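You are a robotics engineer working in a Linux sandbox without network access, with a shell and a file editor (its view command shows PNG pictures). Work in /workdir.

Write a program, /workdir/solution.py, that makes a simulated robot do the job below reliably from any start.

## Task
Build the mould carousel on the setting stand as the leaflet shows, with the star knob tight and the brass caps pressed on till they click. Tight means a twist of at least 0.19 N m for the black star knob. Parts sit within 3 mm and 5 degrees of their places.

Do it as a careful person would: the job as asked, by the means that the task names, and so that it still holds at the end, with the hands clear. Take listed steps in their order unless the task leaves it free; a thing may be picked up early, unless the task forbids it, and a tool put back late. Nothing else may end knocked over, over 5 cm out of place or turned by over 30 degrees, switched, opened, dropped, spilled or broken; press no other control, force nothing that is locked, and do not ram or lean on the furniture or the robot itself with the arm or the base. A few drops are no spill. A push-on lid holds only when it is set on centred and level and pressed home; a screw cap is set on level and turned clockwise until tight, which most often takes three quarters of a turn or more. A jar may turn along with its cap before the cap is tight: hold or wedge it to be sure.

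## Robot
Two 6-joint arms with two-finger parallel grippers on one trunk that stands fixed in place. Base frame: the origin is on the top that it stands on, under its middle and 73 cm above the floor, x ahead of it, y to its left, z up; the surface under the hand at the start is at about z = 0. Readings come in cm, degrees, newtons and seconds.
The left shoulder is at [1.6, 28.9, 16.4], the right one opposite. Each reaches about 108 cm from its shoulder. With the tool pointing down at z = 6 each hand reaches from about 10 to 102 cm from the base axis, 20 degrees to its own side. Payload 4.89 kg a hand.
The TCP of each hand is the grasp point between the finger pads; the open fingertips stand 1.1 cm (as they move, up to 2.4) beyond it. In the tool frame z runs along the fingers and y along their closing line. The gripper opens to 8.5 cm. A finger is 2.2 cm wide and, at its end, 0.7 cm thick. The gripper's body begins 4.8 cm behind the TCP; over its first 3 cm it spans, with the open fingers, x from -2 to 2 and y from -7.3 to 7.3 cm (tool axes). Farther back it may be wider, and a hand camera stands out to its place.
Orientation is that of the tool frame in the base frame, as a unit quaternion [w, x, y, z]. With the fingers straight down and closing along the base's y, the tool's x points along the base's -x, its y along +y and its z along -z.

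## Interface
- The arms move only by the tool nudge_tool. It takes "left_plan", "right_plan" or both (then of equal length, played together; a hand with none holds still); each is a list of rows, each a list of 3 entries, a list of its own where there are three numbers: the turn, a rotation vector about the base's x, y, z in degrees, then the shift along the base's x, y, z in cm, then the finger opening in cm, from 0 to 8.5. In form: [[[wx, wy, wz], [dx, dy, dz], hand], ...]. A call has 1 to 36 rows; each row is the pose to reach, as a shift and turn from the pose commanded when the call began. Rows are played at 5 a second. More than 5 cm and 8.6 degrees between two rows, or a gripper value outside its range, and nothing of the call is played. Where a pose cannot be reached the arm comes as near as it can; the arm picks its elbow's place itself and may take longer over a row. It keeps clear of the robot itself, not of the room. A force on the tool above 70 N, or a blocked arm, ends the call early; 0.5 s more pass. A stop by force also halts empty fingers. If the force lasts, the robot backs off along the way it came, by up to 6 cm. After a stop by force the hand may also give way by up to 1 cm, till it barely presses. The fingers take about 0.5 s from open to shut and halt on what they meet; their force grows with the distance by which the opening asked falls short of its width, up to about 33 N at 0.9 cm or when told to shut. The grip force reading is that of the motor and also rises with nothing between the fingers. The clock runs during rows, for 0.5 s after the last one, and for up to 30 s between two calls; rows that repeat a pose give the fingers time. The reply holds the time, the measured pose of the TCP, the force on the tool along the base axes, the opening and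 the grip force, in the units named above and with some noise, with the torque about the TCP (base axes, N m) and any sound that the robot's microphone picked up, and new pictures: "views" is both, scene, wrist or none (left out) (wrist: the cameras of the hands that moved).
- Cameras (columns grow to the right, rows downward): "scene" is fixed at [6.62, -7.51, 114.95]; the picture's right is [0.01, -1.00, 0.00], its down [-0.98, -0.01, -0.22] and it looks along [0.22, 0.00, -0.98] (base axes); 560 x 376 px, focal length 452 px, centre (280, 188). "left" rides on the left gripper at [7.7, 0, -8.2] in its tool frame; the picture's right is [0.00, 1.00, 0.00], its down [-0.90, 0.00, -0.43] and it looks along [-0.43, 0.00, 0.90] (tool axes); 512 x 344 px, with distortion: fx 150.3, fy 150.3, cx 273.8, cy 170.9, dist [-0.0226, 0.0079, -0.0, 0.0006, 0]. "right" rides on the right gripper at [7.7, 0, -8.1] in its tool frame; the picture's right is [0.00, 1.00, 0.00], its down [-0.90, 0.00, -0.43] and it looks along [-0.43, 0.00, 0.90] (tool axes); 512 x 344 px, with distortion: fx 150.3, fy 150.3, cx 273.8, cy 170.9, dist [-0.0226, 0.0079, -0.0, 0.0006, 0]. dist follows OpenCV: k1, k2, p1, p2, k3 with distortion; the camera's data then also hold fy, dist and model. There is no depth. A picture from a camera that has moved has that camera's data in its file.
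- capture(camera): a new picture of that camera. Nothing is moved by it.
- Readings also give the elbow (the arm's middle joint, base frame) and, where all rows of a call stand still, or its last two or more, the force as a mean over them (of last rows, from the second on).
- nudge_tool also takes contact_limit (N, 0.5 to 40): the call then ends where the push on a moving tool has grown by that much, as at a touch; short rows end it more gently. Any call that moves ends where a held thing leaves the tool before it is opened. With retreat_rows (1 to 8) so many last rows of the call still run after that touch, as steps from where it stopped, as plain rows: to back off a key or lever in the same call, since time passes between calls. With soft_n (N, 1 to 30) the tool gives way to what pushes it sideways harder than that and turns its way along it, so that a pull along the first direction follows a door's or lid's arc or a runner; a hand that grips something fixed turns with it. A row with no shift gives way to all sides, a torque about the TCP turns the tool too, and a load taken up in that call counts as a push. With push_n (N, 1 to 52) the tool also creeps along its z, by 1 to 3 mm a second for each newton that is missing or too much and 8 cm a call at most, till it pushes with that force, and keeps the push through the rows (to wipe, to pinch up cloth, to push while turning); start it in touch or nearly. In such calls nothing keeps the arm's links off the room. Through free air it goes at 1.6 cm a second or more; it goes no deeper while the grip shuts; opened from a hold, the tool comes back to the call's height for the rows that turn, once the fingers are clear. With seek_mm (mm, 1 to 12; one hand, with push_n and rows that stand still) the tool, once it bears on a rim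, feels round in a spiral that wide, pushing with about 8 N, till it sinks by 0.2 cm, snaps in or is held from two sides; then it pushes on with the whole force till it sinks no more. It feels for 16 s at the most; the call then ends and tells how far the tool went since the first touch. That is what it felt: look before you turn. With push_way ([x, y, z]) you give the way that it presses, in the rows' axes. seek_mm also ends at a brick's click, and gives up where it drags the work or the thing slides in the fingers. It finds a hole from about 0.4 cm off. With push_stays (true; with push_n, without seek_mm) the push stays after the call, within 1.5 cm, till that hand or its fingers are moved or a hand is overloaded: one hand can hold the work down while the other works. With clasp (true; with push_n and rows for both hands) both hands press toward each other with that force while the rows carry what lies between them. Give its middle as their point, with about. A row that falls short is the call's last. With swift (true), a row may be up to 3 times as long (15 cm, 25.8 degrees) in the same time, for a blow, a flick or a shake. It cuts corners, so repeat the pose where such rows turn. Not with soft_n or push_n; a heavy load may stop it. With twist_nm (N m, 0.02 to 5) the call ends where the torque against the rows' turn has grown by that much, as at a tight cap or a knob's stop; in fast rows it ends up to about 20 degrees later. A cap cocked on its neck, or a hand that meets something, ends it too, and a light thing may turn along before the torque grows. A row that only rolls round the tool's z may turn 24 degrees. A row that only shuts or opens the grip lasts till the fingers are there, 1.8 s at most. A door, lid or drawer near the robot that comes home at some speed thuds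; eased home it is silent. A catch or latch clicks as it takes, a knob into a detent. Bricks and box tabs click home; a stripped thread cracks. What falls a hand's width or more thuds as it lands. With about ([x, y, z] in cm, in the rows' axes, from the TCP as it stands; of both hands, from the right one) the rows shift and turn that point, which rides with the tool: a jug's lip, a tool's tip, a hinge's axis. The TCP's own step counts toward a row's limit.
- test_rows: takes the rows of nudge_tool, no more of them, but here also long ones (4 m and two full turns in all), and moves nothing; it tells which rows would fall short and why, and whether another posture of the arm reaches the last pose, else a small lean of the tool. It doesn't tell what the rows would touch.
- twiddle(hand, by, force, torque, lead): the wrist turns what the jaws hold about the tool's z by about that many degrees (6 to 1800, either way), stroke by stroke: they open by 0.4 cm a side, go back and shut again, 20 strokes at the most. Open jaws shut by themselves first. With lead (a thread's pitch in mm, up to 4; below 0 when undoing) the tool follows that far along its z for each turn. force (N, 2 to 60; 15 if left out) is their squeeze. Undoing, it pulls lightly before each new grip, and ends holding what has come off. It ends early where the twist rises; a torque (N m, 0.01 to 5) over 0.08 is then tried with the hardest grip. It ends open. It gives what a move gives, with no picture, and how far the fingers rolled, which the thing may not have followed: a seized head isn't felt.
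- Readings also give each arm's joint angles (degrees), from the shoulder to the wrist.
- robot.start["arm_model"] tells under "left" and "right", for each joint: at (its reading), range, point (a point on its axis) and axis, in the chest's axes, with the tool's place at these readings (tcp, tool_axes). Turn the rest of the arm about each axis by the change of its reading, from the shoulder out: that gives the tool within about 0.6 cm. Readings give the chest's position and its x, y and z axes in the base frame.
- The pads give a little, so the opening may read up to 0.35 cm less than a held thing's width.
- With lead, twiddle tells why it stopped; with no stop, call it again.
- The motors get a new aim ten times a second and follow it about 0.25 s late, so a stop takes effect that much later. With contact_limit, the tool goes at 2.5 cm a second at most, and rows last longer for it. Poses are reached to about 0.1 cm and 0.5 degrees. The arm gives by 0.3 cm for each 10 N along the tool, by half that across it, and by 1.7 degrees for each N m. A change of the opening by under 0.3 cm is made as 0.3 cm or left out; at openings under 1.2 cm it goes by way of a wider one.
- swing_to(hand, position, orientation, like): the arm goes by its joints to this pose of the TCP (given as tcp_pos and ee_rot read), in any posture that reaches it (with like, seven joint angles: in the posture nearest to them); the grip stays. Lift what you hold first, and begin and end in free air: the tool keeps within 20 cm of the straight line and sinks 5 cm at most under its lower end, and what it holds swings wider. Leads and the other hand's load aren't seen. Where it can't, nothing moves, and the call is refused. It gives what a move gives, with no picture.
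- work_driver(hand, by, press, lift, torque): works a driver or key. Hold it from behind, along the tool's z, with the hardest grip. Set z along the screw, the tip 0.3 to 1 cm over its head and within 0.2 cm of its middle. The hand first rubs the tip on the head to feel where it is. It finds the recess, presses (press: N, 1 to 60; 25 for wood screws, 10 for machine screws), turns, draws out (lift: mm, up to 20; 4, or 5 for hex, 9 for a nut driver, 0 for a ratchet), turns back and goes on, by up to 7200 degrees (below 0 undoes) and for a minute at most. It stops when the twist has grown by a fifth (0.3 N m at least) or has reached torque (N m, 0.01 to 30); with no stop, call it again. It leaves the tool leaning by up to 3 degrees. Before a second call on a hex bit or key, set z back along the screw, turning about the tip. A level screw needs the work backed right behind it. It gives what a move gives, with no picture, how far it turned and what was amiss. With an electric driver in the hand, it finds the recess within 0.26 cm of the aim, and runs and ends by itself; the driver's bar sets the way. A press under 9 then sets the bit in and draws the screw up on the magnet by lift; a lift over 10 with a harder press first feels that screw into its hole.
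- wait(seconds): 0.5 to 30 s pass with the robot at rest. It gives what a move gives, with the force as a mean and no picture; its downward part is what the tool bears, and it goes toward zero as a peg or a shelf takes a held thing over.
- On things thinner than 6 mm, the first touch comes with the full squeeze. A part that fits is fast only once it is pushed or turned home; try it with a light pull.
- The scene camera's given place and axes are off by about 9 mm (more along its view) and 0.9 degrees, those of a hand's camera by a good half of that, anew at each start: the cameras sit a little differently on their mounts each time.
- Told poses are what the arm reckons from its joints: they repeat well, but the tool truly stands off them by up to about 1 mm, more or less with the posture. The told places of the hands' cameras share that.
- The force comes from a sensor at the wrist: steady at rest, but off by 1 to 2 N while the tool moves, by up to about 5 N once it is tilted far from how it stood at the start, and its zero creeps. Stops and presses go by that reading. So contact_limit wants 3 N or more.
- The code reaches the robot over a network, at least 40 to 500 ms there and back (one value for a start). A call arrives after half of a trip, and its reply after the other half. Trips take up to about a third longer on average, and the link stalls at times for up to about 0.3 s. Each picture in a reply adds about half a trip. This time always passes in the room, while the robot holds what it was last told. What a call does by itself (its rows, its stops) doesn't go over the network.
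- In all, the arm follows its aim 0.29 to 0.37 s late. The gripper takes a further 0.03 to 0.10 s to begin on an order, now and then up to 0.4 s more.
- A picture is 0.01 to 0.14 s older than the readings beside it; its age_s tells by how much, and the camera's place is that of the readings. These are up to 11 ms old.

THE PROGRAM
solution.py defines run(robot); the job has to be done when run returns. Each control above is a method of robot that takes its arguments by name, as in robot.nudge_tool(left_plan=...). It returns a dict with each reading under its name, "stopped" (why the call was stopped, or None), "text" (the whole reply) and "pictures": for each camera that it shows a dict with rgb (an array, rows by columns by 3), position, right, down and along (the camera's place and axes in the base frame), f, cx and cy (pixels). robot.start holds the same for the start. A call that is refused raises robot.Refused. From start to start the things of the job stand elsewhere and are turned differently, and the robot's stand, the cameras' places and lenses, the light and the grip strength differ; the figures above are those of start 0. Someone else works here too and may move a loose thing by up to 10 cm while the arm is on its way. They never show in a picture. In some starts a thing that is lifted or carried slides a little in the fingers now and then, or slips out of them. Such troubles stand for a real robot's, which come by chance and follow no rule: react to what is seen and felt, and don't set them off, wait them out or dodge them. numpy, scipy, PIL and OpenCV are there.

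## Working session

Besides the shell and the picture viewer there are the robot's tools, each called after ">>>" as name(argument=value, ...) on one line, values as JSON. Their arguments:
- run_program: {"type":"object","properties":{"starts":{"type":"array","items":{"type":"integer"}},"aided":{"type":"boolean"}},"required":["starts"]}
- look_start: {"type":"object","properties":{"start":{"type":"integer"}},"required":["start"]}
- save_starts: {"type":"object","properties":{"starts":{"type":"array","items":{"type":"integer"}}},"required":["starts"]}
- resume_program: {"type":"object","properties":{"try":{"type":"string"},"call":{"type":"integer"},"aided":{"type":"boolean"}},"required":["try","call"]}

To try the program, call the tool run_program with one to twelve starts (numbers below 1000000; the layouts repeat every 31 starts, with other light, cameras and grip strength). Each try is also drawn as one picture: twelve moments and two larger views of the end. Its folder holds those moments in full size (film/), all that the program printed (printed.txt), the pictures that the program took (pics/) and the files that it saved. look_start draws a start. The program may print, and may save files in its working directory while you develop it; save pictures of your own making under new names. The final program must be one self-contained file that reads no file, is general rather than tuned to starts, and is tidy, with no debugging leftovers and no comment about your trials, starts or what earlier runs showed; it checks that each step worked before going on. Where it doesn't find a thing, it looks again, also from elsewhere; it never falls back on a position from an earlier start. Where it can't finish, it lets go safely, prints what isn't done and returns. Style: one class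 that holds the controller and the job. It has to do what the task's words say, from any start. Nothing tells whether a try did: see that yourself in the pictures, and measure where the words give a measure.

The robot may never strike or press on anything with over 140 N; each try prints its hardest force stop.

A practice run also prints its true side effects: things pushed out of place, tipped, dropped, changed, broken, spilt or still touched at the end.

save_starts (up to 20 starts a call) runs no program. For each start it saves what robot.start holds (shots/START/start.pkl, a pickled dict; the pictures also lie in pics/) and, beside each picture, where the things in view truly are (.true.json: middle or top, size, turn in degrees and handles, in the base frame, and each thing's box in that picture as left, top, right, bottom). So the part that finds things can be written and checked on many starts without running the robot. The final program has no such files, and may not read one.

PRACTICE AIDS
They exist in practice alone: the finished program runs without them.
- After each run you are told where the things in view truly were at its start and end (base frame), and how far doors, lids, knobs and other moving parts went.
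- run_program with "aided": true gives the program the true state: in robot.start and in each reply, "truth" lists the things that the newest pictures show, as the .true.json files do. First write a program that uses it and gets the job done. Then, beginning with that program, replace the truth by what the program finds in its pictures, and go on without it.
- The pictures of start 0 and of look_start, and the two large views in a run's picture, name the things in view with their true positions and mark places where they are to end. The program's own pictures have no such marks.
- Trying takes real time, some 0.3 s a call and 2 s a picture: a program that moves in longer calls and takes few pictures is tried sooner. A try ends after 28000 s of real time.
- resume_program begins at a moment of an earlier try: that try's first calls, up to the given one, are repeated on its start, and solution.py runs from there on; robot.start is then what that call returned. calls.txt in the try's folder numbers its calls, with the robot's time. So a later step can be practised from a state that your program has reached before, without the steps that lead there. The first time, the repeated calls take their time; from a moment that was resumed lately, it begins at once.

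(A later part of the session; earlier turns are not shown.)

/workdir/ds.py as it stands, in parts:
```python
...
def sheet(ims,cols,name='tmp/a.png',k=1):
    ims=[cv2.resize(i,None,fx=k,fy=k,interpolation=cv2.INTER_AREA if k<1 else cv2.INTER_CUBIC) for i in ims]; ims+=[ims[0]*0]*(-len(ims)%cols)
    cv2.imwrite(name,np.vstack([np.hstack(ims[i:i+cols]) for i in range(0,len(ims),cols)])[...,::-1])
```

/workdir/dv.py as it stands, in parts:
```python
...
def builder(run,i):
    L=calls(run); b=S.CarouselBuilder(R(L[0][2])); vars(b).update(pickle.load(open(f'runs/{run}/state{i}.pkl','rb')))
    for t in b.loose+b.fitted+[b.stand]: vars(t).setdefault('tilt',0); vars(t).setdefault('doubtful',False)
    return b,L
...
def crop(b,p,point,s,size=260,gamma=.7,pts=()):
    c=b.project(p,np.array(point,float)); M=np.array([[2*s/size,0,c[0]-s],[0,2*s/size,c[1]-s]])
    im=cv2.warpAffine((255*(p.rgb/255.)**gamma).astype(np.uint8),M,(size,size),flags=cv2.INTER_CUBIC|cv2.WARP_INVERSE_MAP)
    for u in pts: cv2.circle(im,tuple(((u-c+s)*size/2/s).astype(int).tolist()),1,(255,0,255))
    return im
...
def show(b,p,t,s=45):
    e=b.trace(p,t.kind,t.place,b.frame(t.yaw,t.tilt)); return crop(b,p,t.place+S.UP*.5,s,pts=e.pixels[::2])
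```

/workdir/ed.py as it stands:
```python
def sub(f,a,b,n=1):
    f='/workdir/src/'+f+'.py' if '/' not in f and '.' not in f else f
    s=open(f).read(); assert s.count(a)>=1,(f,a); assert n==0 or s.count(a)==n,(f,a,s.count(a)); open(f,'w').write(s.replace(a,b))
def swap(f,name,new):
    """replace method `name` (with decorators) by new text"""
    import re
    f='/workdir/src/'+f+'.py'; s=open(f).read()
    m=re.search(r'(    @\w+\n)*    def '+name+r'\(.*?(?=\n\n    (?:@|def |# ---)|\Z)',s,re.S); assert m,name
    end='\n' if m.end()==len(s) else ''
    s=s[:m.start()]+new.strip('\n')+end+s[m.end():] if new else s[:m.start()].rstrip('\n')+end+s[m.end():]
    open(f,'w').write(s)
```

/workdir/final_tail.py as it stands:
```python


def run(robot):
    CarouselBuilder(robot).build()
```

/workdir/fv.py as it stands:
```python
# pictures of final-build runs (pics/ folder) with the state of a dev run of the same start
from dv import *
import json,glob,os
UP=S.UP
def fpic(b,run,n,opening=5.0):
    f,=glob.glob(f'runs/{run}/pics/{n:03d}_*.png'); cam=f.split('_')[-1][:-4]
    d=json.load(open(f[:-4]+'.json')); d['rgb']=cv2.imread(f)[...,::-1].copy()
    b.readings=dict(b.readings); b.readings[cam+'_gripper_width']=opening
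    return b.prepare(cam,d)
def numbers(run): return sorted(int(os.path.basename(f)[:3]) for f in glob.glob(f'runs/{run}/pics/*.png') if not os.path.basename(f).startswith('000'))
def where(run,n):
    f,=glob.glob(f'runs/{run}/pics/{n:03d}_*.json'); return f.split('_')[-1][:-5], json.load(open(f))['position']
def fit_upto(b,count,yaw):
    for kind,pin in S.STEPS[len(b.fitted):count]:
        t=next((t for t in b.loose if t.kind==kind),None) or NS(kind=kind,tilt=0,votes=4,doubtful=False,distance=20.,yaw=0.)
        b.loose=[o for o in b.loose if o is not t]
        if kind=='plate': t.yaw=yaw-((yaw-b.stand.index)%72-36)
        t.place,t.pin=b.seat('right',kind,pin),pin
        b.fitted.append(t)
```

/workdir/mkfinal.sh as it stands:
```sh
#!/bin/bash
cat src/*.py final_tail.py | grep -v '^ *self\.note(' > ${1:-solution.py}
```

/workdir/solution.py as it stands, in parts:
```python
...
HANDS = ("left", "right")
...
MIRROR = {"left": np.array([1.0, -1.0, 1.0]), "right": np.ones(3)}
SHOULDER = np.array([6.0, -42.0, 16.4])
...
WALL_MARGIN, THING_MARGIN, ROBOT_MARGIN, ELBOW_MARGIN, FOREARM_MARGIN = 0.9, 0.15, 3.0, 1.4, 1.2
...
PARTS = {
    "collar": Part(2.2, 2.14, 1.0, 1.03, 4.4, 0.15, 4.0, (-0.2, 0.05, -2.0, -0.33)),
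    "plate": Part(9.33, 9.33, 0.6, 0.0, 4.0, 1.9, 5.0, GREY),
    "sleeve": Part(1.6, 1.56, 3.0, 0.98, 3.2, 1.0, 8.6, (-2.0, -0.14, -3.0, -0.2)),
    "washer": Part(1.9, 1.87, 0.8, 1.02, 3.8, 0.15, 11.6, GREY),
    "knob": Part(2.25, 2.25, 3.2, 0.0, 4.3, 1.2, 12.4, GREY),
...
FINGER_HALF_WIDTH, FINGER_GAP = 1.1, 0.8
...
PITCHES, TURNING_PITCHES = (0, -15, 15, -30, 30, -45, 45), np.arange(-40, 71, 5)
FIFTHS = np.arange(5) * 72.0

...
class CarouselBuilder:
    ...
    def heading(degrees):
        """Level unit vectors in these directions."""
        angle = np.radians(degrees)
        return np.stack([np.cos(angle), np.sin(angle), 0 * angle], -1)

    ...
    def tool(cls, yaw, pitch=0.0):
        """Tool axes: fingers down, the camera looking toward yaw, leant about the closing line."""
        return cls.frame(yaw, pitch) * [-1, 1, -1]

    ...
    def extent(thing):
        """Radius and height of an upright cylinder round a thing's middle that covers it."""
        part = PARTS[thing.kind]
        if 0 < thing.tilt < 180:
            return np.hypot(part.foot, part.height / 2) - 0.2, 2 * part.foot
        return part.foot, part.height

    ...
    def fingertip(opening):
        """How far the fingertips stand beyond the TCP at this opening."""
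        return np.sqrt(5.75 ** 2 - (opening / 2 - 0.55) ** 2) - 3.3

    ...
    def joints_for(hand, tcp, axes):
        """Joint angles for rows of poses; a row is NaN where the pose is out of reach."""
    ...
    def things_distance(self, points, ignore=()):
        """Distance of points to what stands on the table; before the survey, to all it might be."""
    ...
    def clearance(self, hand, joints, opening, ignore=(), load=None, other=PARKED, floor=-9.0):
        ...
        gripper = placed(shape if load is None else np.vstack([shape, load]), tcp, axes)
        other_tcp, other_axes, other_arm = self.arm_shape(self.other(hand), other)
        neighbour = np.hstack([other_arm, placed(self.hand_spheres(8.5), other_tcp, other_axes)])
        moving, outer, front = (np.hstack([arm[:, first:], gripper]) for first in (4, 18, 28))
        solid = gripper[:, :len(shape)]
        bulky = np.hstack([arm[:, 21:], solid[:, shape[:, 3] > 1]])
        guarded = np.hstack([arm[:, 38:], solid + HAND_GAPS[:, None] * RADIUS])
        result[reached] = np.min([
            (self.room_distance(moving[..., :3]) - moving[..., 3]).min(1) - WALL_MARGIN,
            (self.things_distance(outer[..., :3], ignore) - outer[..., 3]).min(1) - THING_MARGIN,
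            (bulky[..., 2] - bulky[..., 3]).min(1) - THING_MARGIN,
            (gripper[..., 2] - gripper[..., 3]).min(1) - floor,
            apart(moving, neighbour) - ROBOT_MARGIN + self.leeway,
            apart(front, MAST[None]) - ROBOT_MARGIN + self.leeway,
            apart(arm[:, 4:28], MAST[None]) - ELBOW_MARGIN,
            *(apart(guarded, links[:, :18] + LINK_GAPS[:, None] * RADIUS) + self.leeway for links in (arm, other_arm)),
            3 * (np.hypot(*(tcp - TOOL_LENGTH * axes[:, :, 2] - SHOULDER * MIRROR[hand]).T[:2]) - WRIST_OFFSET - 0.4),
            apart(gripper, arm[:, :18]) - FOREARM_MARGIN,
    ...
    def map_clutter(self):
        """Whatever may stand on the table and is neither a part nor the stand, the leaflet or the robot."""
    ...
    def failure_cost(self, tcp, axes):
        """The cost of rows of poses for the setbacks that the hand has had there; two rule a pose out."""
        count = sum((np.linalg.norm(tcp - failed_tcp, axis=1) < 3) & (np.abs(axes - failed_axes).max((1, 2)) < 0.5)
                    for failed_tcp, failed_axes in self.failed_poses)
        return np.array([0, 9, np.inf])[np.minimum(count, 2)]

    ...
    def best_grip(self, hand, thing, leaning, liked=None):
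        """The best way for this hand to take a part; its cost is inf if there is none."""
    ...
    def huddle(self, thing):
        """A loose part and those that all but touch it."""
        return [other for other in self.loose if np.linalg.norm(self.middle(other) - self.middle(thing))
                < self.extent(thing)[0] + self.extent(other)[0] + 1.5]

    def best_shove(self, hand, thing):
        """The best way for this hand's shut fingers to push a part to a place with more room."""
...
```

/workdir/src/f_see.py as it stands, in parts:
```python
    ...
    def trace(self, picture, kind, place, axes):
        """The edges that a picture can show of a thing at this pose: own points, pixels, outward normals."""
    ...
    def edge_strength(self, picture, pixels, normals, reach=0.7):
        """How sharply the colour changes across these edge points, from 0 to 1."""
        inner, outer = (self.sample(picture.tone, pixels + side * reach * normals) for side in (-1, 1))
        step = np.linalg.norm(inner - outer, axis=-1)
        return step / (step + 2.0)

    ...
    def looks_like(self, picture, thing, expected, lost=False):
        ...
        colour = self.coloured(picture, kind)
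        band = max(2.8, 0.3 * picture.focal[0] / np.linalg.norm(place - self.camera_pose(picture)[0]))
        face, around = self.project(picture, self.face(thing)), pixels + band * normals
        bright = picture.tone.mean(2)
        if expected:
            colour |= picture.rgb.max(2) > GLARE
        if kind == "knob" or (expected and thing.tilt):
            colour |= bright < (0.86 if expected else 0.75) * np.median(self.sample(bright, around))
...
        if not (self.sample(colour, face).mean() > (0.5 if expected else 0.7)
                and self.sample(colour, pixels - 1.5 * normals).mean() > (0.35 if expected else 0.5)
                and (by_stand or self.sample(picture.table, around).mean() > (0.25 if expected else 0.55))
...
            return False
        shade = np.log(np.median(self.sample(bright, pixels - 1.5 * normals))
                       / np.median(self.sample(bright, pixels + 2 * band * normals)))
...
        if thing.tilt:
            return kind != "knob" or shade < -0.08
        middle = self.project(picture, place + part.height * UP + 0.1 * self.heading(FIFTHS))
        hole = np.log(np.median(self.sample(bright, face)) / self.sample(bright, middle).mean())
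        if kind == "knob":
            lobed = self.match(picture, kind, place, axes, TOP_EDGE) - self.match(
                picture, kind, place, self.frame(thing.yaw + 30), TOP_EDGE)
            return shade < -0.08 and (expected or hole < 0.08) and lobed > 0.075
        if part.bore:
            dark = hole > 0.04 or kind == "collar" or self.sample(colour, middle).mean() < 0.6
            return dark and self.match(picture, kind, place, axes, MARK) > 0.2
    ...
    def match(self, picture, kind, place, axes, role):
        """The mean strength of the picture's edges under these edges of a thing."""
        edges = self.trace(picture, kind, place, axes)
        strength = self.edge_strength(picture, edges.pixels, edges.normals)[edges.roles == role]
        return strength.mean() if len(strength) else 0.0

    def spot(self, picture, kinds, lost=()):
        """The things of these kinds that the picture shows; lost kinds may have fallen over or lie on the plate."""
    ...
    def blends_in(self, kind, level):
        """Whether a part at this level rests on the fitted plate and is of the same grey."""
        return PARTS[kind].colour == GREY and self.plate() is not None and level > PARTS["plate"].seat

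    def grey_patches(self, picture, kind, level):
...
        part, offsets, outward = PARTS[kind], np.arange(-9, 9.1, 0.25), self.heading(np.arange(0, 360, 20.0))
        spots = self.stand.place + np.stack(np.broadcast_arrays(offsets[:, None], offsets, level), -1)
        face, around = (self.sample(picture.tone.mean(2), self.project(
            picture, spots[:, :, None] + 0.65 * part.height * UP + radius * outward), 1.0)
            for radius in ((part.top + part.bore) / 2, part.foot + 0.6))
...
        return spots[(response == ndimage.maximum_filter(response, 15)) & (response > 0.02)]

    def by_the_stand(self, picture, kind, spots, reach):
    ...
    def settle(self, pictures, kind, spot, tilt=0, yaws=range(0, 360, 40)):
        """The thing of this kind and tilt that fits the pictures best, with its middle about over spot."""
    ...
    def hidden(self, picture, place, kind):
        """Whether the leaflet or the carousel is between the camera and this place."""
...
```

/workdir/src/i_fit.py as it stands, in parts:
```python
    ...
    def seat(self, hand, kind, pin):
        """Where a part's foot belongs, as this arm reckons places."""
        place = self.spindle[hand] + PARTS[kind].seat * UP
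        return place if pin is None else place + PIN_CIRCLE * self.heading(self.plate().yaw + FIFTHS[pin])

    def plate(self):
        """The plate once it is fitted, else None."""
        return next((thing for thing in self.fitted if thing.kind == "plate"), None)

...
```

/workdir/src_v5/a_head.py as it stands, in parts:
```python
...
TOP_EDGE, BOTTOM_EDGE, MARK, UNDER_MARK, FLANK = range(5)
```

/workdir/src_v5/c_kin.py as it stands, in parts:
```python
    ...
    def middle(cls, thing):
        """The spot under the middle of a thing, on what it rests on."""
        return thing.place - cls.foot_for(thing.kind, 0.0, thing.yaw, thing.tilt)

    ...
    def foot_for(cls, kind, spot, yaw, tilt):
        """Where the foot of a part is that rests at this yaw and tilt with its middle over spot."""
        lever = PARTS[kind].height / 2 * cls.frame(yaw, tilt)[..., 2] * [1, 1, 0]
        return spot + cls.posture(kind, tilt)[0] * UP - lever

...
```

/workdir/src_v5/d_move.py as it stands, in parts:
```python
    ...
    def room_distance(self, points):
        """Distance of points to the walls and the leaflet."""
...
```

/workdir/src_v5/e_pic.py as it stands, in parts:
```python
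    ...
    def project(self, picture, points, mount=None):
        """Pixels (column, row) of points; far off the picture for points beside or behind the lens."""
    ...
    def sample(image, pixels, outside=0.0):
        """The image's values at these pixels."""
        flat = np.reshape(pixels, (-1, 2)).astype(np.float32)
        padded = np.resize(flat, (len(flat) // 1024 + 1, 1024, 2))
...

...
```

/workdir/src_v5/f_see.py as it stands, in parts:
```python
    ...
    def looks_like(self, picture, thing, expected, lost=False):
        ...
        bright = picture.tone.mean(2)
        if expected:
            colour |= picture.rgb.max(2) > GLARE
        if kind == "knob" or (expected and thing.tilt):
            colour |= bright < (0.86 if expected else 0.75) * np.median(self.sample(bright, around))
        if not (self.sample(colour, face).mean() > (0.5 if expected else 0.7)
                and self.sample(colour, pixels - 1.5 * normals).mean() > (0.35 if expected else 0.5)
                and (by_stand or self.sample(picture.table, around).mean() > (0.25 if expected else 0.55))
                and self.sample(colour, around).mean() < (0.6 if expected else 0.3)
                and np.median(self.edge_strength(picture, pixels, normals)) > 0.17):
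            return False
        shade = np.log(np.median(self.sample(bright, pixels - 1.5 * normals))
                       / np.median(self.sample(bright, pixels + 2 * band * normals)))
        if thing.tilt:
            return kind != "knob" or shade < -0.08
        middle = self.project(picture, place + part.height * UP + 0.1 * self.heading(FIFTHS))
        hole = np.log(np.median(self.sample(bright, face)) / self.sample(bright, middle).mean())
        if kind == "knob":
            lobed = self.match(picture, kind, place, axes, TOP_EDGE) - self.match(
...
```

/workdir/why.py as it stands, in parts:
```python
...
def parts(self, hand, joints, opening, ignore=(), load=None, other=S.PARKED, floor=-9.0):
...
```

```bash
cd /workdir && cat > tmp/p.py <<'EOF'
import sys; sys.path.insert(0,'/workdir')
from ed import *
sub('f_see','''        if not (self.sample(colour, face).mean() > (0.5 if expected else 0.7)
''','''        blending = self.blends_in(kind, self.middle(thing)[2])
        sharpness = np.median(self.edge_strength(picture, pixels, normals))
        if not (self.sample(colour, face).mean() > (0.5 if expected else 0.7)
''')
sub('f_see','''                and self.sample(colour, around).mean() < (0.6 if expected else 0.3)
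                and np.median(self.edge_strength(picture, pixels, normals)) > 0.17):
''','''                and (blending or self.sample(colour, around).mean() < (0.6 if expected else 0.3))
                and sharpness > 0.17):
''')
sub('f_see','''        if thing.tilt:
            return kind != "knob" or shade < -0.08
''','''        if blending and kind == "knob":
            return shade < -0.45
        if blending:
            return not thing.tilt and min(sharpness, self.match(picture, kind, place, axes, MARK)) > 0.33
        if thing.tilt:
            return kind != "knob" or shade < -0.08
''')
sub('f_see','''        response = np.quantile(np.abs(np.log(face / around)), 0.3, axis=-1)
        return spots[(response == ndimage.maximum_filter(response, 15)) & (response > 0.02)]
''','''        response = np.quantile(np.log(around / face), 0.3, axis=-1)
        return spots[(response == ndimage.maximum_filter(response, 15)) & (response > 0.02)]
''')
sub('f_see','''"""The spots on the plate where a patch of this part's size differs most in brightness from what is round it."""''','''"""The spots on the plate where the picture shows a patch of this part's size that is darker all round."""''')
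EOF
python3 tmp/p.py; ./mkfinal.sh; cat > t_a.py <<'EOF'
from fv import *
import warnings,time; warnings.simplefilter('ignore')
from multiprocessing import Pool
run='053_start157'
b,L=builder('054_start157',1); fit_upto(b,3,-92)
b.loose=[t for t in b.loose if t.kind not in('washer',)]
N=[n for n in numbers(run) if n>185]
near=[n for n in N if np.hypot(*(np.array(where(run,n)[1][:2])-b.stand.place[:2]))<22]
true=np.array([36.6,3.3,5.6])
def job(n):
    p=fpic(b,run,n); t=time.time()
    f=[s for s in b.spot(p,['washer','knob'],['washer','knob']) if b.middle(s)[2]>5]
    vis=not b.hidden(p,true,'washer') and b.trace(p,'washer',true,np.eye(3)).share>.8
    return vis,[(s.kind,s.tilt,round(float(np.linalg.norm(b.middle(s)-true)),2)) for s in f],time.time()-t
with Pool(2) as P: R=P.map(job,near[:70])
print('pictures',len(R),'visible',sum(r[0] for r in R),'found',sum(any(e<.4 and k=='washer' for k,_,e in r[1]) for r in R),'mean time',np.mean([r[2] for r in R]).round(1))
print('false',[(n,x) for n,r in zip(near,R) for x in r[1] if not (x[2]<.4 and x[0]=='washer')])
print('missed',[n for n,r in zip(near,R) if r[0] and not r[1]])
EOF
python3 t_a.py
```

```text
pictures 70 visible 46 found 24 mean time 11.4
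false [(493, ('washer', 0, 1.01))]
missed [211, 222, 268, 278, 312, 314, 316, 324, 334, 343, 376, 410, 413, 418, 427, 431, 474, 478, 485, 487, 497]
```

```bash
cd /workdir && cat > tmp/p.py <<'EOF'
import sys; sys.path.insert(0,'/workdir')
from ed import *
sub('f_see','''            return not thing.tilt and min(sharpness, self.match(picture, kind, place, axes, MARK)) > 0.33
''','''            bore = self.match(picture, kind, place, axes, MARK)
            return not thing.tilt and min(sharpness, bore) > (0.26 if expected else 0.33)
''')
EOF
python3 tmp/p.py; ./mkfinal.sh; cat why.py | head -40; cat > t_b.py <<'EOF'
from fv import *
import warnings,time; warnings.simplefilter('ignore')
run='053_start158'
b,L=builder('054_start158',1); fit_upto(b,19,-90); b.loose=[]
N=numbers(run)[-9:]
P=[fpic(b,run,n) for n in N]
print('leaflet',b.leaflet.place,b.leaflet.yaw,'stand',b.stand.place,b.back_wall)
t=b.settle(P[-3:],'cap',np.array([52,-2.3,0.]),90); print(t, b.middle(t), b.room_distance(b.middle(t)+1.3*UP), b.room_distance(b.middle(t)))
sheet([show(b,p,t,50) for p in P[-4:]],4)
EOF
python3 t_b.py
```

```text
from dv import *
NAMES='wall things bulky floor neighbour mastF mastE ownlinks otherlinks wristcyl gripown forearm'.split()
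def parts(self, hand, joints, opening, ignore=(), load=None, other=S.PARKED, floor=-9.0):
    joints=np.atleast_2d(joints)
    tcp, axes, arm = self.arm_shape(hand, joints)
    def placed(spheres, origin, frame):
        centres = origin[:, None] + np.einsum("nij,kj->nki", frame, spheres[:, :3])
        return np.dstack([centres, np.broadcast_to(spheres[:, 3], centres.shape[:2])])
    def D(a, b):
        between = np.sqrt(sum((a[:, :, None, k] - b[:, None, :, k]) ** 2 for k in range(3)))
        return (between - a[:, :, None, 3] - b[:, None, :, 3])
    def apart(a,b): return D(a,b).min((1,2))
    shape = self.hand_spheres(opening)
    gripper = placed(shape if load is None else np.vstack([shape, load]), tcp, axes)
    other_tcp, other_axes, other_arm = self.arm_shape(self.other(hand), other)
    neighbour = np.hstack([other_arm, placed(self.hand_spheres(8.5), other_tcp, other_axes)])
    moving, outer, front = (np.hstack([arm[:, first:], gripper]) for first in (4, 18, 28))
    solid = gripper[:, :len(shape)]
    bulky = np.hstack([arm[:, 21:], solid[:, shape[:, 3] > 1]])
    guarded = np.hstack([arm[:, 38:], solid + S.HAND_GAPS[:, None] * S.RADIUS])
    out=np.array([
        (self.room_distance(moving[..., :3]) - moving[..., 3]).min(1) - S.WALL_MARGIN,
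        (self.things_distance(outer[..., :3], ignore) - outer[..., 3]).min(1) - S.THING_MARGIN,
        (bulky[..., 2] - bulky[..., 3]).min(1) - S.THING_MARGIN,
        (gripper[..., 2] - gripper[..., 3]).min(1) - floor,
        apart(moving, neighbour) - S.ROBOT_MARGIN,
        apart(front, S.MAST[None]) - S.ROBOT_MARGIN,
        apart(arm[:, 4:28], S.MAST[None]) - S.ELBOW_MARGIN,
        *(apart(guarded, links[:, :18] + S.LINK_GAPS[:, None] * S.RADIUS) for links in (arm, other_arm)),
        3 * (np.hypot(*(tcp - S.TOOL_LENGTH * axes[:, :, 2] - S.SHOULDER * S.MIRROR[hand]).T[:2]) - S.WRIST_OFFSET - 0.4),
        apart(gripper, arm[:, :18]) - S.FOREARM_MARGIN,
        apart(solid, arm[:, 21:32]) - S.FOREARM_MARGIN]).T
    which=[[tuple(map(int,np.unravel_index(d.argmin(),d.shape))) for d in D(guarded, links[:, :18] + S.LINK_GAPS[:, None] * S.RADIUS)] for links in (arm,other_arm)]
    return out,which
def say(b,hand,J,op,ign=(),**k):
    out,w=parts(b,hand,J,op,ign,**k)
    for i,o in enumerate(out): print('   ',' '.join(f'{n}={v:.2f}' for n,v in zip(NAMES,o) if v<2.5),w[0][i],w[1][i])
leaflet [53.61 -0.95  0.  ] 0.2011734375 stand [35.68 -0.98  0.  ] 74.25
namespace(kind='cap', place=array([51.96, -1.49,  1.3 ]), yaw=np.float64(-58.39131250000003), tilt=90) [52.32 -2.09  0.  ] 2.068175534812565 1.418175534812565
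```

View /workdir/tmp/a.png

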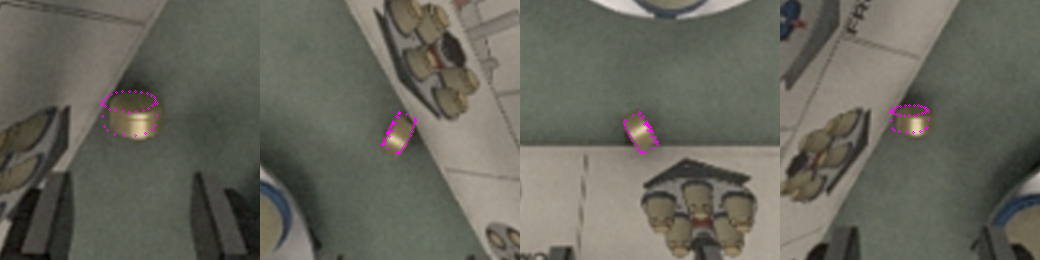

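```bash
cd /workdir && cat > t_b.py <<'EOF'
from fv import *
from solution import *
import why
from collections import Counter
import warnings,time; warnings.simplefilter('ignore')
b,L=builder('054_start158',1); fit_upto(b,19,-90); b.loose=[]
thing=NS(kind='cap', place=np.array([51.96,-1.49,1.3])-[.25,.15,0], yaw=-58.4, tilt=90,votes=4,doubtful=False); b.loose=[thing]; b.map_clutter(); b.leeway=1.65
self=b
middle, radius, touching = self.middle(thing), self.extent(thing)[0], self.huddle(thing)
yaws, pitches, turns, lengths = (v.ravel() for v in np.meshgrid(np.arange(0, 360, 15), (-40, -20, 0, 20, 40, 55, 65, 72), (0, 70, 90, 110, 180, 250, 270, 290), (5, 9)))
axes, ways = self.tool(yaws, pitches), self.heading(yaws + turns)
along, lean = axes[:, :, 2], np.abs(axes[:, 2, :1])
tips = middle - (radius + 1.7) * ways + 0.8 * along * [1, 1, 0] + (0.25 + FINGER_HALF_WIDTH * lean) * UP
tcp, sweep, back = tips - self.fingertip(0) * along, (lengths[:, None] + 1) * ways, -7 * along
track = middle + 0.4 * UP + np.linspace(0 * ways, lengths[:, None] * ways, 6)
gaps = np.minimum(self.things_distance(track, touching), self.room_distance(track))
ends = track[[0, -1]] * [1, 1, 0]
before, room = np.min([*(self.things_distance(ends + z * UP, touching) for z in (0.4, 5.3, 12)), self.room_distance(ends) - 4, *(np.hypot(*(ends - SHOULDER * side).T[:2]).T - 18 for side in MIRROR.values())], 0)
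ok1=~(gaps.min(0) < min(gaps[0, 0], PARTS[thing.kind].foot) - 0.4); ok2=~(room < before + 1)
print('before',before[0],'gap',gaps[0,0],'ways ok',sorted(set(((yaws+turns)%360)[ok1&ok2].tolist()))[::3])
coming = [share * back for share in (0, 0.33, 0.67, 1)]
going = [share * sweep + out * back for share in (0.33, 0.67, 1) for out in (0, 0.5, 1)]
for hand in HANDS:
    worst=np.full((len(tcp),12),99.); idx=np.flatnonzero(ok1)
    for shifts,ign in ((coming,()),(going,touching)):
        for s in shifts:
            J=self.joints_for(hand,(tcp+s)[idx],axes[idx]); good=np.isfinite(J).all(1); worst[idx[~good]]=-99; idx=idx[good]
            out=np.vstack([why.parts(self,hand,j,0.0,ign)[0] for j in np.array_split(J[good],len(idx)//50+1)])
            out[:,[4,5,7,8]]+=1.65
            worst[idx]=np.minimum(worst[idx],out); idx=idx[worst[idx].min(1)>-1.5]
    for i in idx[np.argsort(-worst[idx].min(1))][:8]:
        print(hand,'yaw',yaws[i],'pitch',pitches[i],'way',(yaws+turns)[i]%360,lengths[i],'room',room[i].round(1),' '.join(f'{n}={v:.2f}' for n,v in zip(why.NAMES,worst[i]) if v<.5))
EOF
python3 t_b.py
```

```text
before -2.3686143363177226 gap 1.8313856636822776 ways ok [100, 115, 130, 145, 160, 175, 190, 205, 220, 235, 250]
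left yaw 180 pitch 20 way 270 9 room -2.3 wall=0.20 things=-0.03
left yaw 195 pitch 20 way 85 5 room -2.8 wall=-0.08 things=0.11
left yaw 195 pitch 20 way 265 5 room -2.0 wall=-0.08 things=-0.09
left yaw 195 pitch 20 way 265 9 room -1.7 wall=-0.08 things=-0.09
left yaw 165 pitch 20 way 95 9 room -1.7 wall=-0.06 things=-0.11
left yaw 165 pitch 20 way 95 5 room -2.0 wall=-0.06 things=-0.11
left yaw 165 pitch 20 way 275 5 room -2.7 wall=-0.07 things=-0.12
left yaw 180 pitch 20 way 90 9 room -2.4 wall=0.19 things=-0.15
right yaw 180 pitch 20 way 270 9 room -2.3 wall=0.20 things=-0.03
right yaw 195 pitch 20 way 85 5 room -2.8 wall=-0.08 things=0.11
right yaw 195 pitch 20 way 265 5 room -2.0 wall=-0.08 things=-0.09
right yaw 165 pitch 20 way 95 9 room -1.7 wall=-0.06 things=-0.11
right yaw 165 pitch 20 way 95 5 room -2.0 wall=-0.06 things=-0.11
right yaw 165 pitch 20 way 275 5 room -2.7 wall=-0.07 things=-0.12
right yaw 180 pitch 20 way 90 9 room -2.4 wall=0.19 things=-0.15
right yaw 180 pitch 20 way 270 5 room -2.4 wall=0.20 things=-0.21
```

```bash
cd /workdir && cat > t_c.py <<'EOF'
# share of cramped placements that can be gripped or shoved
import sys,importlib.util,warnings,time; warnings.simplefilter('ignore')
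from fv import *
from multiprocessing import Pool
spec=importlib.util.spec_from_file_location('M',sys.argv[1]); M=importlib.util.module_from_spec(spec); spec.loader.exec_module(M)
b,L=builder('054_start158',1); fit_upto(b,19,-90); b.loose=[]; b.__class__=M.CarouselBuilder
rng=np.random.default_rng(1); cases=[('cap',90,-58.4,np.array([52.07,-2.24,0]))]
for kind,tilt in (('cap',90),('cap',0),('ring',0),('cup',95.5)):
    for spot in ('leaflet mid','leaflet side','side wall'):
        yaw=rng.uniform(0,360); p=S.PARTS[kind]; c,s=abs(np.cos(np.radians(yaw))),abs(np.sin(np.radians(yaw)))
        if spot=='side wall': c,s=s,c
        r=p.foot*s+p.height/2*c if tilt else p.foot
        if tilt and spot!='side wall': r-=0.25*p.foot*s
        cases.append((kind,tilt,yaw,np.array({'leaflet mid':[53.5-r,rng.uniform(-4,2),0],'leaflet side':[53.5-r,rng.choice([-13,11]),0],'side wall':[rng.uniform(30,55),b.side_wall+r,0]}[spot])))
def job(c):
    kind,tilt,yaw,m=c
    t=NS(kind=kind,place=b.foot_for(kind,m,yaw,tilt),yaw=yaw,tilt=tilt,votes=4,doubtful=False); b.loose=[t]; b.map_clutter(); b.leeway=1.65
    g=min(b.best_grip(h,t,True).cost for h in S.HANDS); t0=time.time()
    if np.isfinite(g): return f'{kind} {tilt} {m[:2]} grip {g:.1f}'
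    s=min((b.best_shove(h,t) for h in S.HANDS),key=lambda s:s.cost)
    return f'{kind} {tilt} {m[:2]} shove {s.cost:.1f} {s.sweep[:2] if np.isfinite(s.cost) else ""} {time.time()-t0:.0f}s'
with Pool(2) as P: print('\n'.join(P.map(job,cases,1)))
EOF
cat > tmp/p.py <<'EOF'
import sys; sys.path.insert(0,'/workdir')
from ed import *
sub('c_kin','''            (self.room_distance(moving[..., :3]) - moving[..., 3]).min(1) - WALL_MARGIN,
''','''            (self.room_distance(moving[..., :3]) - moving[..., 3] + slender * self.leeway / 3).min(1) - WALL_MARGIN,
''') if 'moving[..., 3]).min(1) - WALL_MARGIN' in open('src/c_kin.py').read() else sub('d_move','''            (self.room_distance(moving[..., :3]) - moving[..., 3]).min(1) - WALL_MARGIN,
''','''            (self.room_distance(moving[..., :3]) - moving[..., 3] + slender * self.leeway / 3).min(1) - WALL_MARGIN,
''')
sub('d_move','''        solid = gripper[:, :len(shape)]
''','''        solid, slender = gripper[:, :len(shape)], moving[..., 3] < 0.9
''')
sub('h_pick','''        yaws, pitches, turns, lengths = (v.ravel() for v in np.meshgrid(
            np.arange(0, 360, 15), (-40, -20, 0, 20, 40, 55, 65, 72), (0, 70, 90, 110, 180, 250, 270, 290), (5, 9)))
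        axes, ways = self.tool(yaws, pitches), self.heading(yaws + turns)
        along, lean = axes[:, :, 2], np.abs(axes[:, 2, :1])
        tips = middle - (radius + 1.7) * ways + 0.8 * along * [1, 1, 0] + (0.25 + FINGER_HALF_WIDTH * lean) * UP
''','''        yaws, pitches, turns, lengths, asides = (v.ravel() for v in np.meshgrid(
            np.arange(0, 360, 15), SHOVING_PITCHES, (0, 70, 90, 110, 180, 250, 270, 290), (5, 9), (0, -0.7, 0.7)))
        axes, ways = self.tool(yaws, pitches), self.heading(yaws + turns)
        along, lean = axes[:, :, 2], np.abs(axes[:, 2, :1])
        tips = (middle - (radius + 1.7) * ways + asides[:, None] * np.cross(UP, ways) + 0.8 * along * [1, 1, 0]
                + (0.25 + FINGER_HALF_WIDTH * lean) * UP)
''')
sub('h_pick','''        before, room = np.min([*(self.things_distance(ends + z * UP, touching) for z in (0.4, 5.3, 12)),
                               self.room_distance(ends) - 4,
                               *(np.hypot(*(ends - SHOULDER * side).T[:2]).T - 18 for side in MIRROR.values())], 0)
        cost = (2 * np.maximum(8 - room, 0) + np.abs(pitches) / 40 + 1.5 * (turns % 180 == 0) + 0.2 * lengths
                + self.failure_cost(tcp, axes))
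        cost[(gaps.min(0) < min(gaps[0, 0], PARTS[thing.kind].foot) - 0.4) | (room < before + 1)] = np.inf
''','''        rooms = np.minimum([*(self.things_distance(ends + z * UP, touching) for z in (0.4, 5.3, 12)),
                            self.room_distance(ends) - 4,
                            *(np.hypot(*(ends - SHOULDER * side).T[:2]).T - 18 for side in MIRROR.values())], 12)
        (before, room), gain = rooms.min(0), 0.2 * np.maximum((rooms[:, 1] - rooms[:, 0]).sum(0), 0)
        cost = (2 * np.maximum(8 - room, 0) - gain / 2 + np.abs(pitches) / 40 + 1.5 * (turns % 180 == 0)
                + 0.2 * lengths + 3 * np.abs(asides) + self.failure_cost(tcp, axes))
        cost[(gaps.min(0) < min(gaps[0, 0], PARTS[thing.kind].foot) - 0.4) | (room + gain < before + 1)
             | ((turns % 180 == 0) & (asides != 0))] = np.inf
''')
sub('a_head','''FIFTHS = ''','''SHOVING_PITCHES = (-40, -20, 0, 12, 22, 40, 55, 65, 72)
FIFTHS = ''')
EOF
python3 tmp/p.py; ./mkfinal.sh; echo OLD; python3 t_c.py final_v6.py; echo NEW; python3 t_c.py solution.py
```

```text
OLD
cap 90 [52.07 -2.24] shove inf  1s
cap 90 [52.73  1.7 ] grip 13.2
cap 90 [ 52.33 -13.  ] shove inf  1s
cap 90 [ 48.84 -52.28] shove inf  1s
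cap 0 [52.2  -2.02] grip 3.8
cap 0 [52.2 11. ] grip 4.0
cap 0 [ 48.76 -52.45] shove inf  1s
ring 0 [50.9  -1.09] grip 4.6
ring 0 [50.9 11. ] grip 1.1
ring 0 [ 32.9  -51.15] grip 5.9
cup 95.5 [50.65  0.66] grip 11.2
cup 95.5 [50.65 11.  ] grip 13.6
cup 95.5 [ 51.32 -50.75] shove 21.5 [9.85 1.74] 1s
NEW
cap 90 [52.07 -2.24] shove 21.3 [-4.23 -9.06] 5s
cap 90 [52.73  1.7 ] grip 12.7
cap 90 [ 52.33 -13.  ] shove 20.8 [-4.23 -9.06] 4s
cap 90 [ 48.84 -52.28] shove 26.5 [9.85 1.74] 3s
cap 0 [52.2  -2.02] grip 3.8
cap 0 [52.2 11. ] grip 2.4
cap 0 [ 48.76 -52.45] grip 9.7
ring 0 [50.9  -1.09] grip 4.3
ring 0 [50.9 11. ] grip 0.1
ring 0 [ 32.9  -51.15] grip 4.3
cup 95.5 [50.65  0.66] grip 11.2
cup 95.5 [50.65 11.  ] grip 12.0
cup 95.5 [ 51.32 -50.75] grip 13.4
```

```bash
cd /workdir && cat > t_d.py <<'EOF'
from fv import *
run='053_start158'
b,L=builder('054_start158',1); fit_upto(b,19,-90); b.loose=[]
N=numbers(run)[-6:]
ims=[]
for n in N:
    p=fpic(b,run,n)
    pts=[b.project(p,b.seat('right','cap',4)+1.4*UP)]
    ims.append(crop(b,p,b.stand.place+8*UP,110,size=210,pts=[pts[0]+d for d in ([0,0],[1,0],[0,1],[1,1])]))
sheet(ims,6); print(b.plate().yaw,[b.seat('right','cap',k)[:2] for k in range(5)])
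EOF
python3 t_d.py; awk '$1>=560 && $1<=660 && $4=="capture"{printf "%s@%s ",$1,$2}' runs/053_start158/calls.txt
```

```text
-71.94028125 [array([37.72, -7.3 ]), array([42.27, -1.02]), array([37.71,  5.26]), array([30.33,  2.85]), array([30.34, -4.91])]
560@1299.8 562@1304.2 564@1308.7 567@1319.2 569@1323.7 571@1328.1 573@1332.6 576@1340.4 578@1344.8 580@1349.2 583@1358.4 585@1362.8 587@1367.2 590@1377.8 592@1382.2 594@1386.6 597@1397.1 599@1401.5 601@1406.0 604@1416.4 606@1420.8 608@1425.3 610@1431.2 612@1436.7 614@1441.1 616@1445.5 619@1454.8 621@1459.2 623@1463.6 626@1474.2 628@1478.6 630@1483.0 633@1493.3 635@1497.7 637@1502.1 640@1512.3 642@1516.7 644@1521.2 646@1527.2 649@1533.6 651@1538.1 653@1542.5 656@1551.7 658@1556.2 660@1560.6 
```

View /workdir/tmp/a.png

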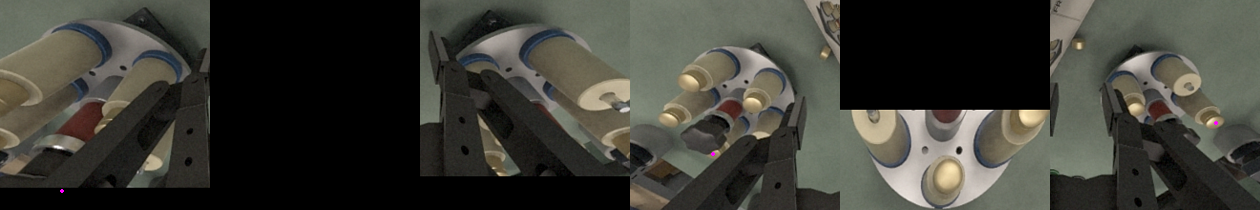

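```bash
cd /workdir && cat fv.py && cat dev_tail.py && cat mk.sh mkfinal.sh && wc -l solution.py final_v6.py && diff final_v6.py solution.py
```

```text
# pictures of final-build runs (pics/ folder) with the state of a dev run of the same start
from dv import *
import json,glob,os
UP=S.UP
def fpic(b,run,n,opening=5.0):
    f,=glob.glob(f'runs/{run}/pics/{n:03d}_*.png'); cam=f.split('_')[-1][:-4]
    d=json.load(open(f[:-4]+'.json')); d['rgb']=cv2.imread(f)[...,::-1].copy()
    b.readings=dict(b.readings); b.readings[cam+'_gripper_width']=opening
    return b.prepare(cam,d)
def numbers(run): return sorted(int(os.path.basename(f)[:3]) for f in glob.glob(f'runs/{run}/pics/*.png') if not os.path.basename(f).startswith('000'))
def where(run,n):
    f,=glob.glob(f'runs/{run}/pics/{n:03d}_*.json'); return f.split('_')[-1][:-5], json.load(open(f))['position']
def fit_upto(b,count,yaw):
    for kind,pin in S.STEPS[len(b.fitted):count]:
        t=next((t for t in b.loose if t.kind==kind),None) or NS(kind=kind,tilt=0,votes=4,doubtful=False,distance=20.,yaw=0.)
        b.loose=[o for o in b.loose if o is not t]
        if kind=='plate': t.yaw=yaw-((yaw-b.stand.index)%72-36)
        t.place,t.pin=b.seat('right',kind,pin),pin
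        b.fitted.append(t)

class _Log:
    def __init__(s, robot):
        s._r = robot; s.start = robot.start; s.Refused = robot.Refused; s.log = [('start', {}, robot.start)]
    def __getattr__(s, n):
        f = getattr(s._r, n)
        def call(**k):
            r = f(**k); s.log.append((n, k, r)); return r
        return call
    def save(s):
        import pickle; pickle.dump(s.log, open('log.pkl', 'wb'))
#!/bin/bash
cat src/*.py "$@" > solution.py
#!/bin/bash
cat src/*.py final_tail.py | grep -v '^ *self\.note(' > ${1:-solution.py}
  1982 solution.py
  1955 final_v6.py
  3937 total
84a85
> SHOVING_PITCHES = (-40, -20, 0, 12, 22, 40, 55, 65, 72)
319c320
<         solid = gripper[:, :len(shape)]
---
>         solid, slender = gripper[:, :len(shape)], moving[..., 3] < 0.9
323c324
<             (self.room_distance(moving[..., :3]) - moving[..., 3]).min(1) - WALL_MARGIN,
---
>             (self.room_distance(moving[..., :3]) - moving[..., 3] + slender * self.leeway / 3).min(1) - WALL_MARGIN,
813a815,816
>         blending = self.blends_in(kind, self.middle(thing)[2])
>         sharpness = np.median(self.edge_strength(picture, pixels, normals))
817,818c820,821
<                 and self.sample(colour, around).mean() < (0.6 if expected else 0.3)
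<                 and np.median(self.edge_strength(picture, pixels, normals)) > 0.17):
---
>                 and (blending or self.sample(colour, around).mean() < (0.6 if expected else 0.3))
>                 and sharpness > 0.17):
821a825,829
>         if blending and kind == "knob":
>             return shade < -0.45
>         if blending:
>             bore = self.match(picture, kind, place, axes, MARK)
>             return not thing.tilt and min(sharpness, bore) > (0.26 if expected else 0.33)
903a912,925
>     def blends_in(self, kind, level):
>         """Whether a part at this level rests on the fitted plate and is of the same grey."""
>         return PARTS[kind].colour == GREY and self.plate() is not None and level > PARTS["plate"].seat
> 
>     def grey_patches(self, picture, kind, level):
>         """The spots on the plate where the picture shows a patch of this part's size that is darker all round."""
>         part, offsets, outward = PARTS[kind], np.arange(-9, 9.1, 0.25), self.heading(np.arange(0, 360, 20.0))
>         spots = self.stand.place + np.stack(np.broadcast_arrays(offsets[:, None], offsets, level), -1)
>         face, around = (self.sample(picture.tone.mean(2), self.project(
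>             picture, spots[:, :, None] + 0.65 * part.height * UP + radius * outward), 1.0)
>             for radius in ((part.top + part.bore) / 2, part.foot + 0.6))
>         response = np.quantile(np.log(around / face), 0.3, axis=-1)
>         return spots[(response == ndimage.maximum_filter(response, 15)) & (response > 0.02)]
> 
908a931,932
>         if self.blends_in(kind, level):
>             high = self.grey_patches(picture, kind, level)
1533,1534c1557,1558
<         yaws, pitches, turns, lengths = (v.ravel() for v in np.meshgrid(
<             np.arange(0, 360, 15), (-40, -20, 0, 20, 40, 55, 65, 72), (0, 70, 90, 110, 180, 250, 270, 290), (5, 9)))
---
>         yaws, pitches, turns, lengths, asides = (v.ravel() for v in np.meshgrid(
>             np.arange(0, 360, 15), SHOVING_PITCHES, (0, 70, 90, 110, 180, 250, 270, 290), (5, 9), (0, -0.7, 0.7)))
1537c1561,1562
<         tips = middle - (radius + 1.7) * ways + 0.8 * along * [1, 1, 0] + (0.25 + FINGER_HALF_WIDTH * lean) * UP
---
>         tips = (middle - (radius + 1.7) * ways + asides[:, None] * np.cross(UP, ways) + 0.8 * along * [1, 1, 0]
>                 + (0.25 + FINGER_HALF_WIDTH * lean) * UP)
1542,1547c1567,1574
<         before, room = np.min([*(self.things_distance(ends + z * UP, touching) for z in (0.4, 5.3, 12)),
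<                                self.room_distance(ends) - 4,
<                                *(np.hypot(*(ends - SHOULDER * side).T[:2]).T - 18 for side in MIRROR.values())], 0)
<         cost = (2 * np.maximum(8 - room, 0) + np.abs(pitches) / 40 + 1.5 * (turns % 180 == 0) + 0.2 * lengths
<                 + self.failure_cost(tcp, axes))
<         cost[(gaps.min(0) < min(gaps[0, 0], PARTS[thing.kind].foot) - 0.4) | (room < before + 1)] = np.inf
---
>         rooms = np.minimum([*(self.things_distance(ends + z * UP, touching) for z in (0.4, 5.3, 12)),
>                             self.room_distance(ends) - 4,
>                             *(np.hypot(*(ends - SHOULDER * side).T[:2]).T - 18 for side in MIRROR.values())], 12)
>         (before, room), gain = rooms.min(0), 0.2 * np.maximum((rooms[:, 1] - rooms[:, 0]).sum(0), 0)
>         cost = (2 * np.maximum(8 - room, 0) - gain / 2 + np.abs(pitches) / 40 + 1.5 * (turns % 180 == 0)
>                 + 0.2 * lengths + 3 * np.abs(asides) + self.failure_cost(tcp, axes))
>         cost[(gaps.min(0) < min(gaps[0, 0], PARTS[thing.kind].foot) - 0.4) | (room + gain < before + 1)
>              | ((turns % 180 == 0) & (asides != 0))] = np.inf
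```

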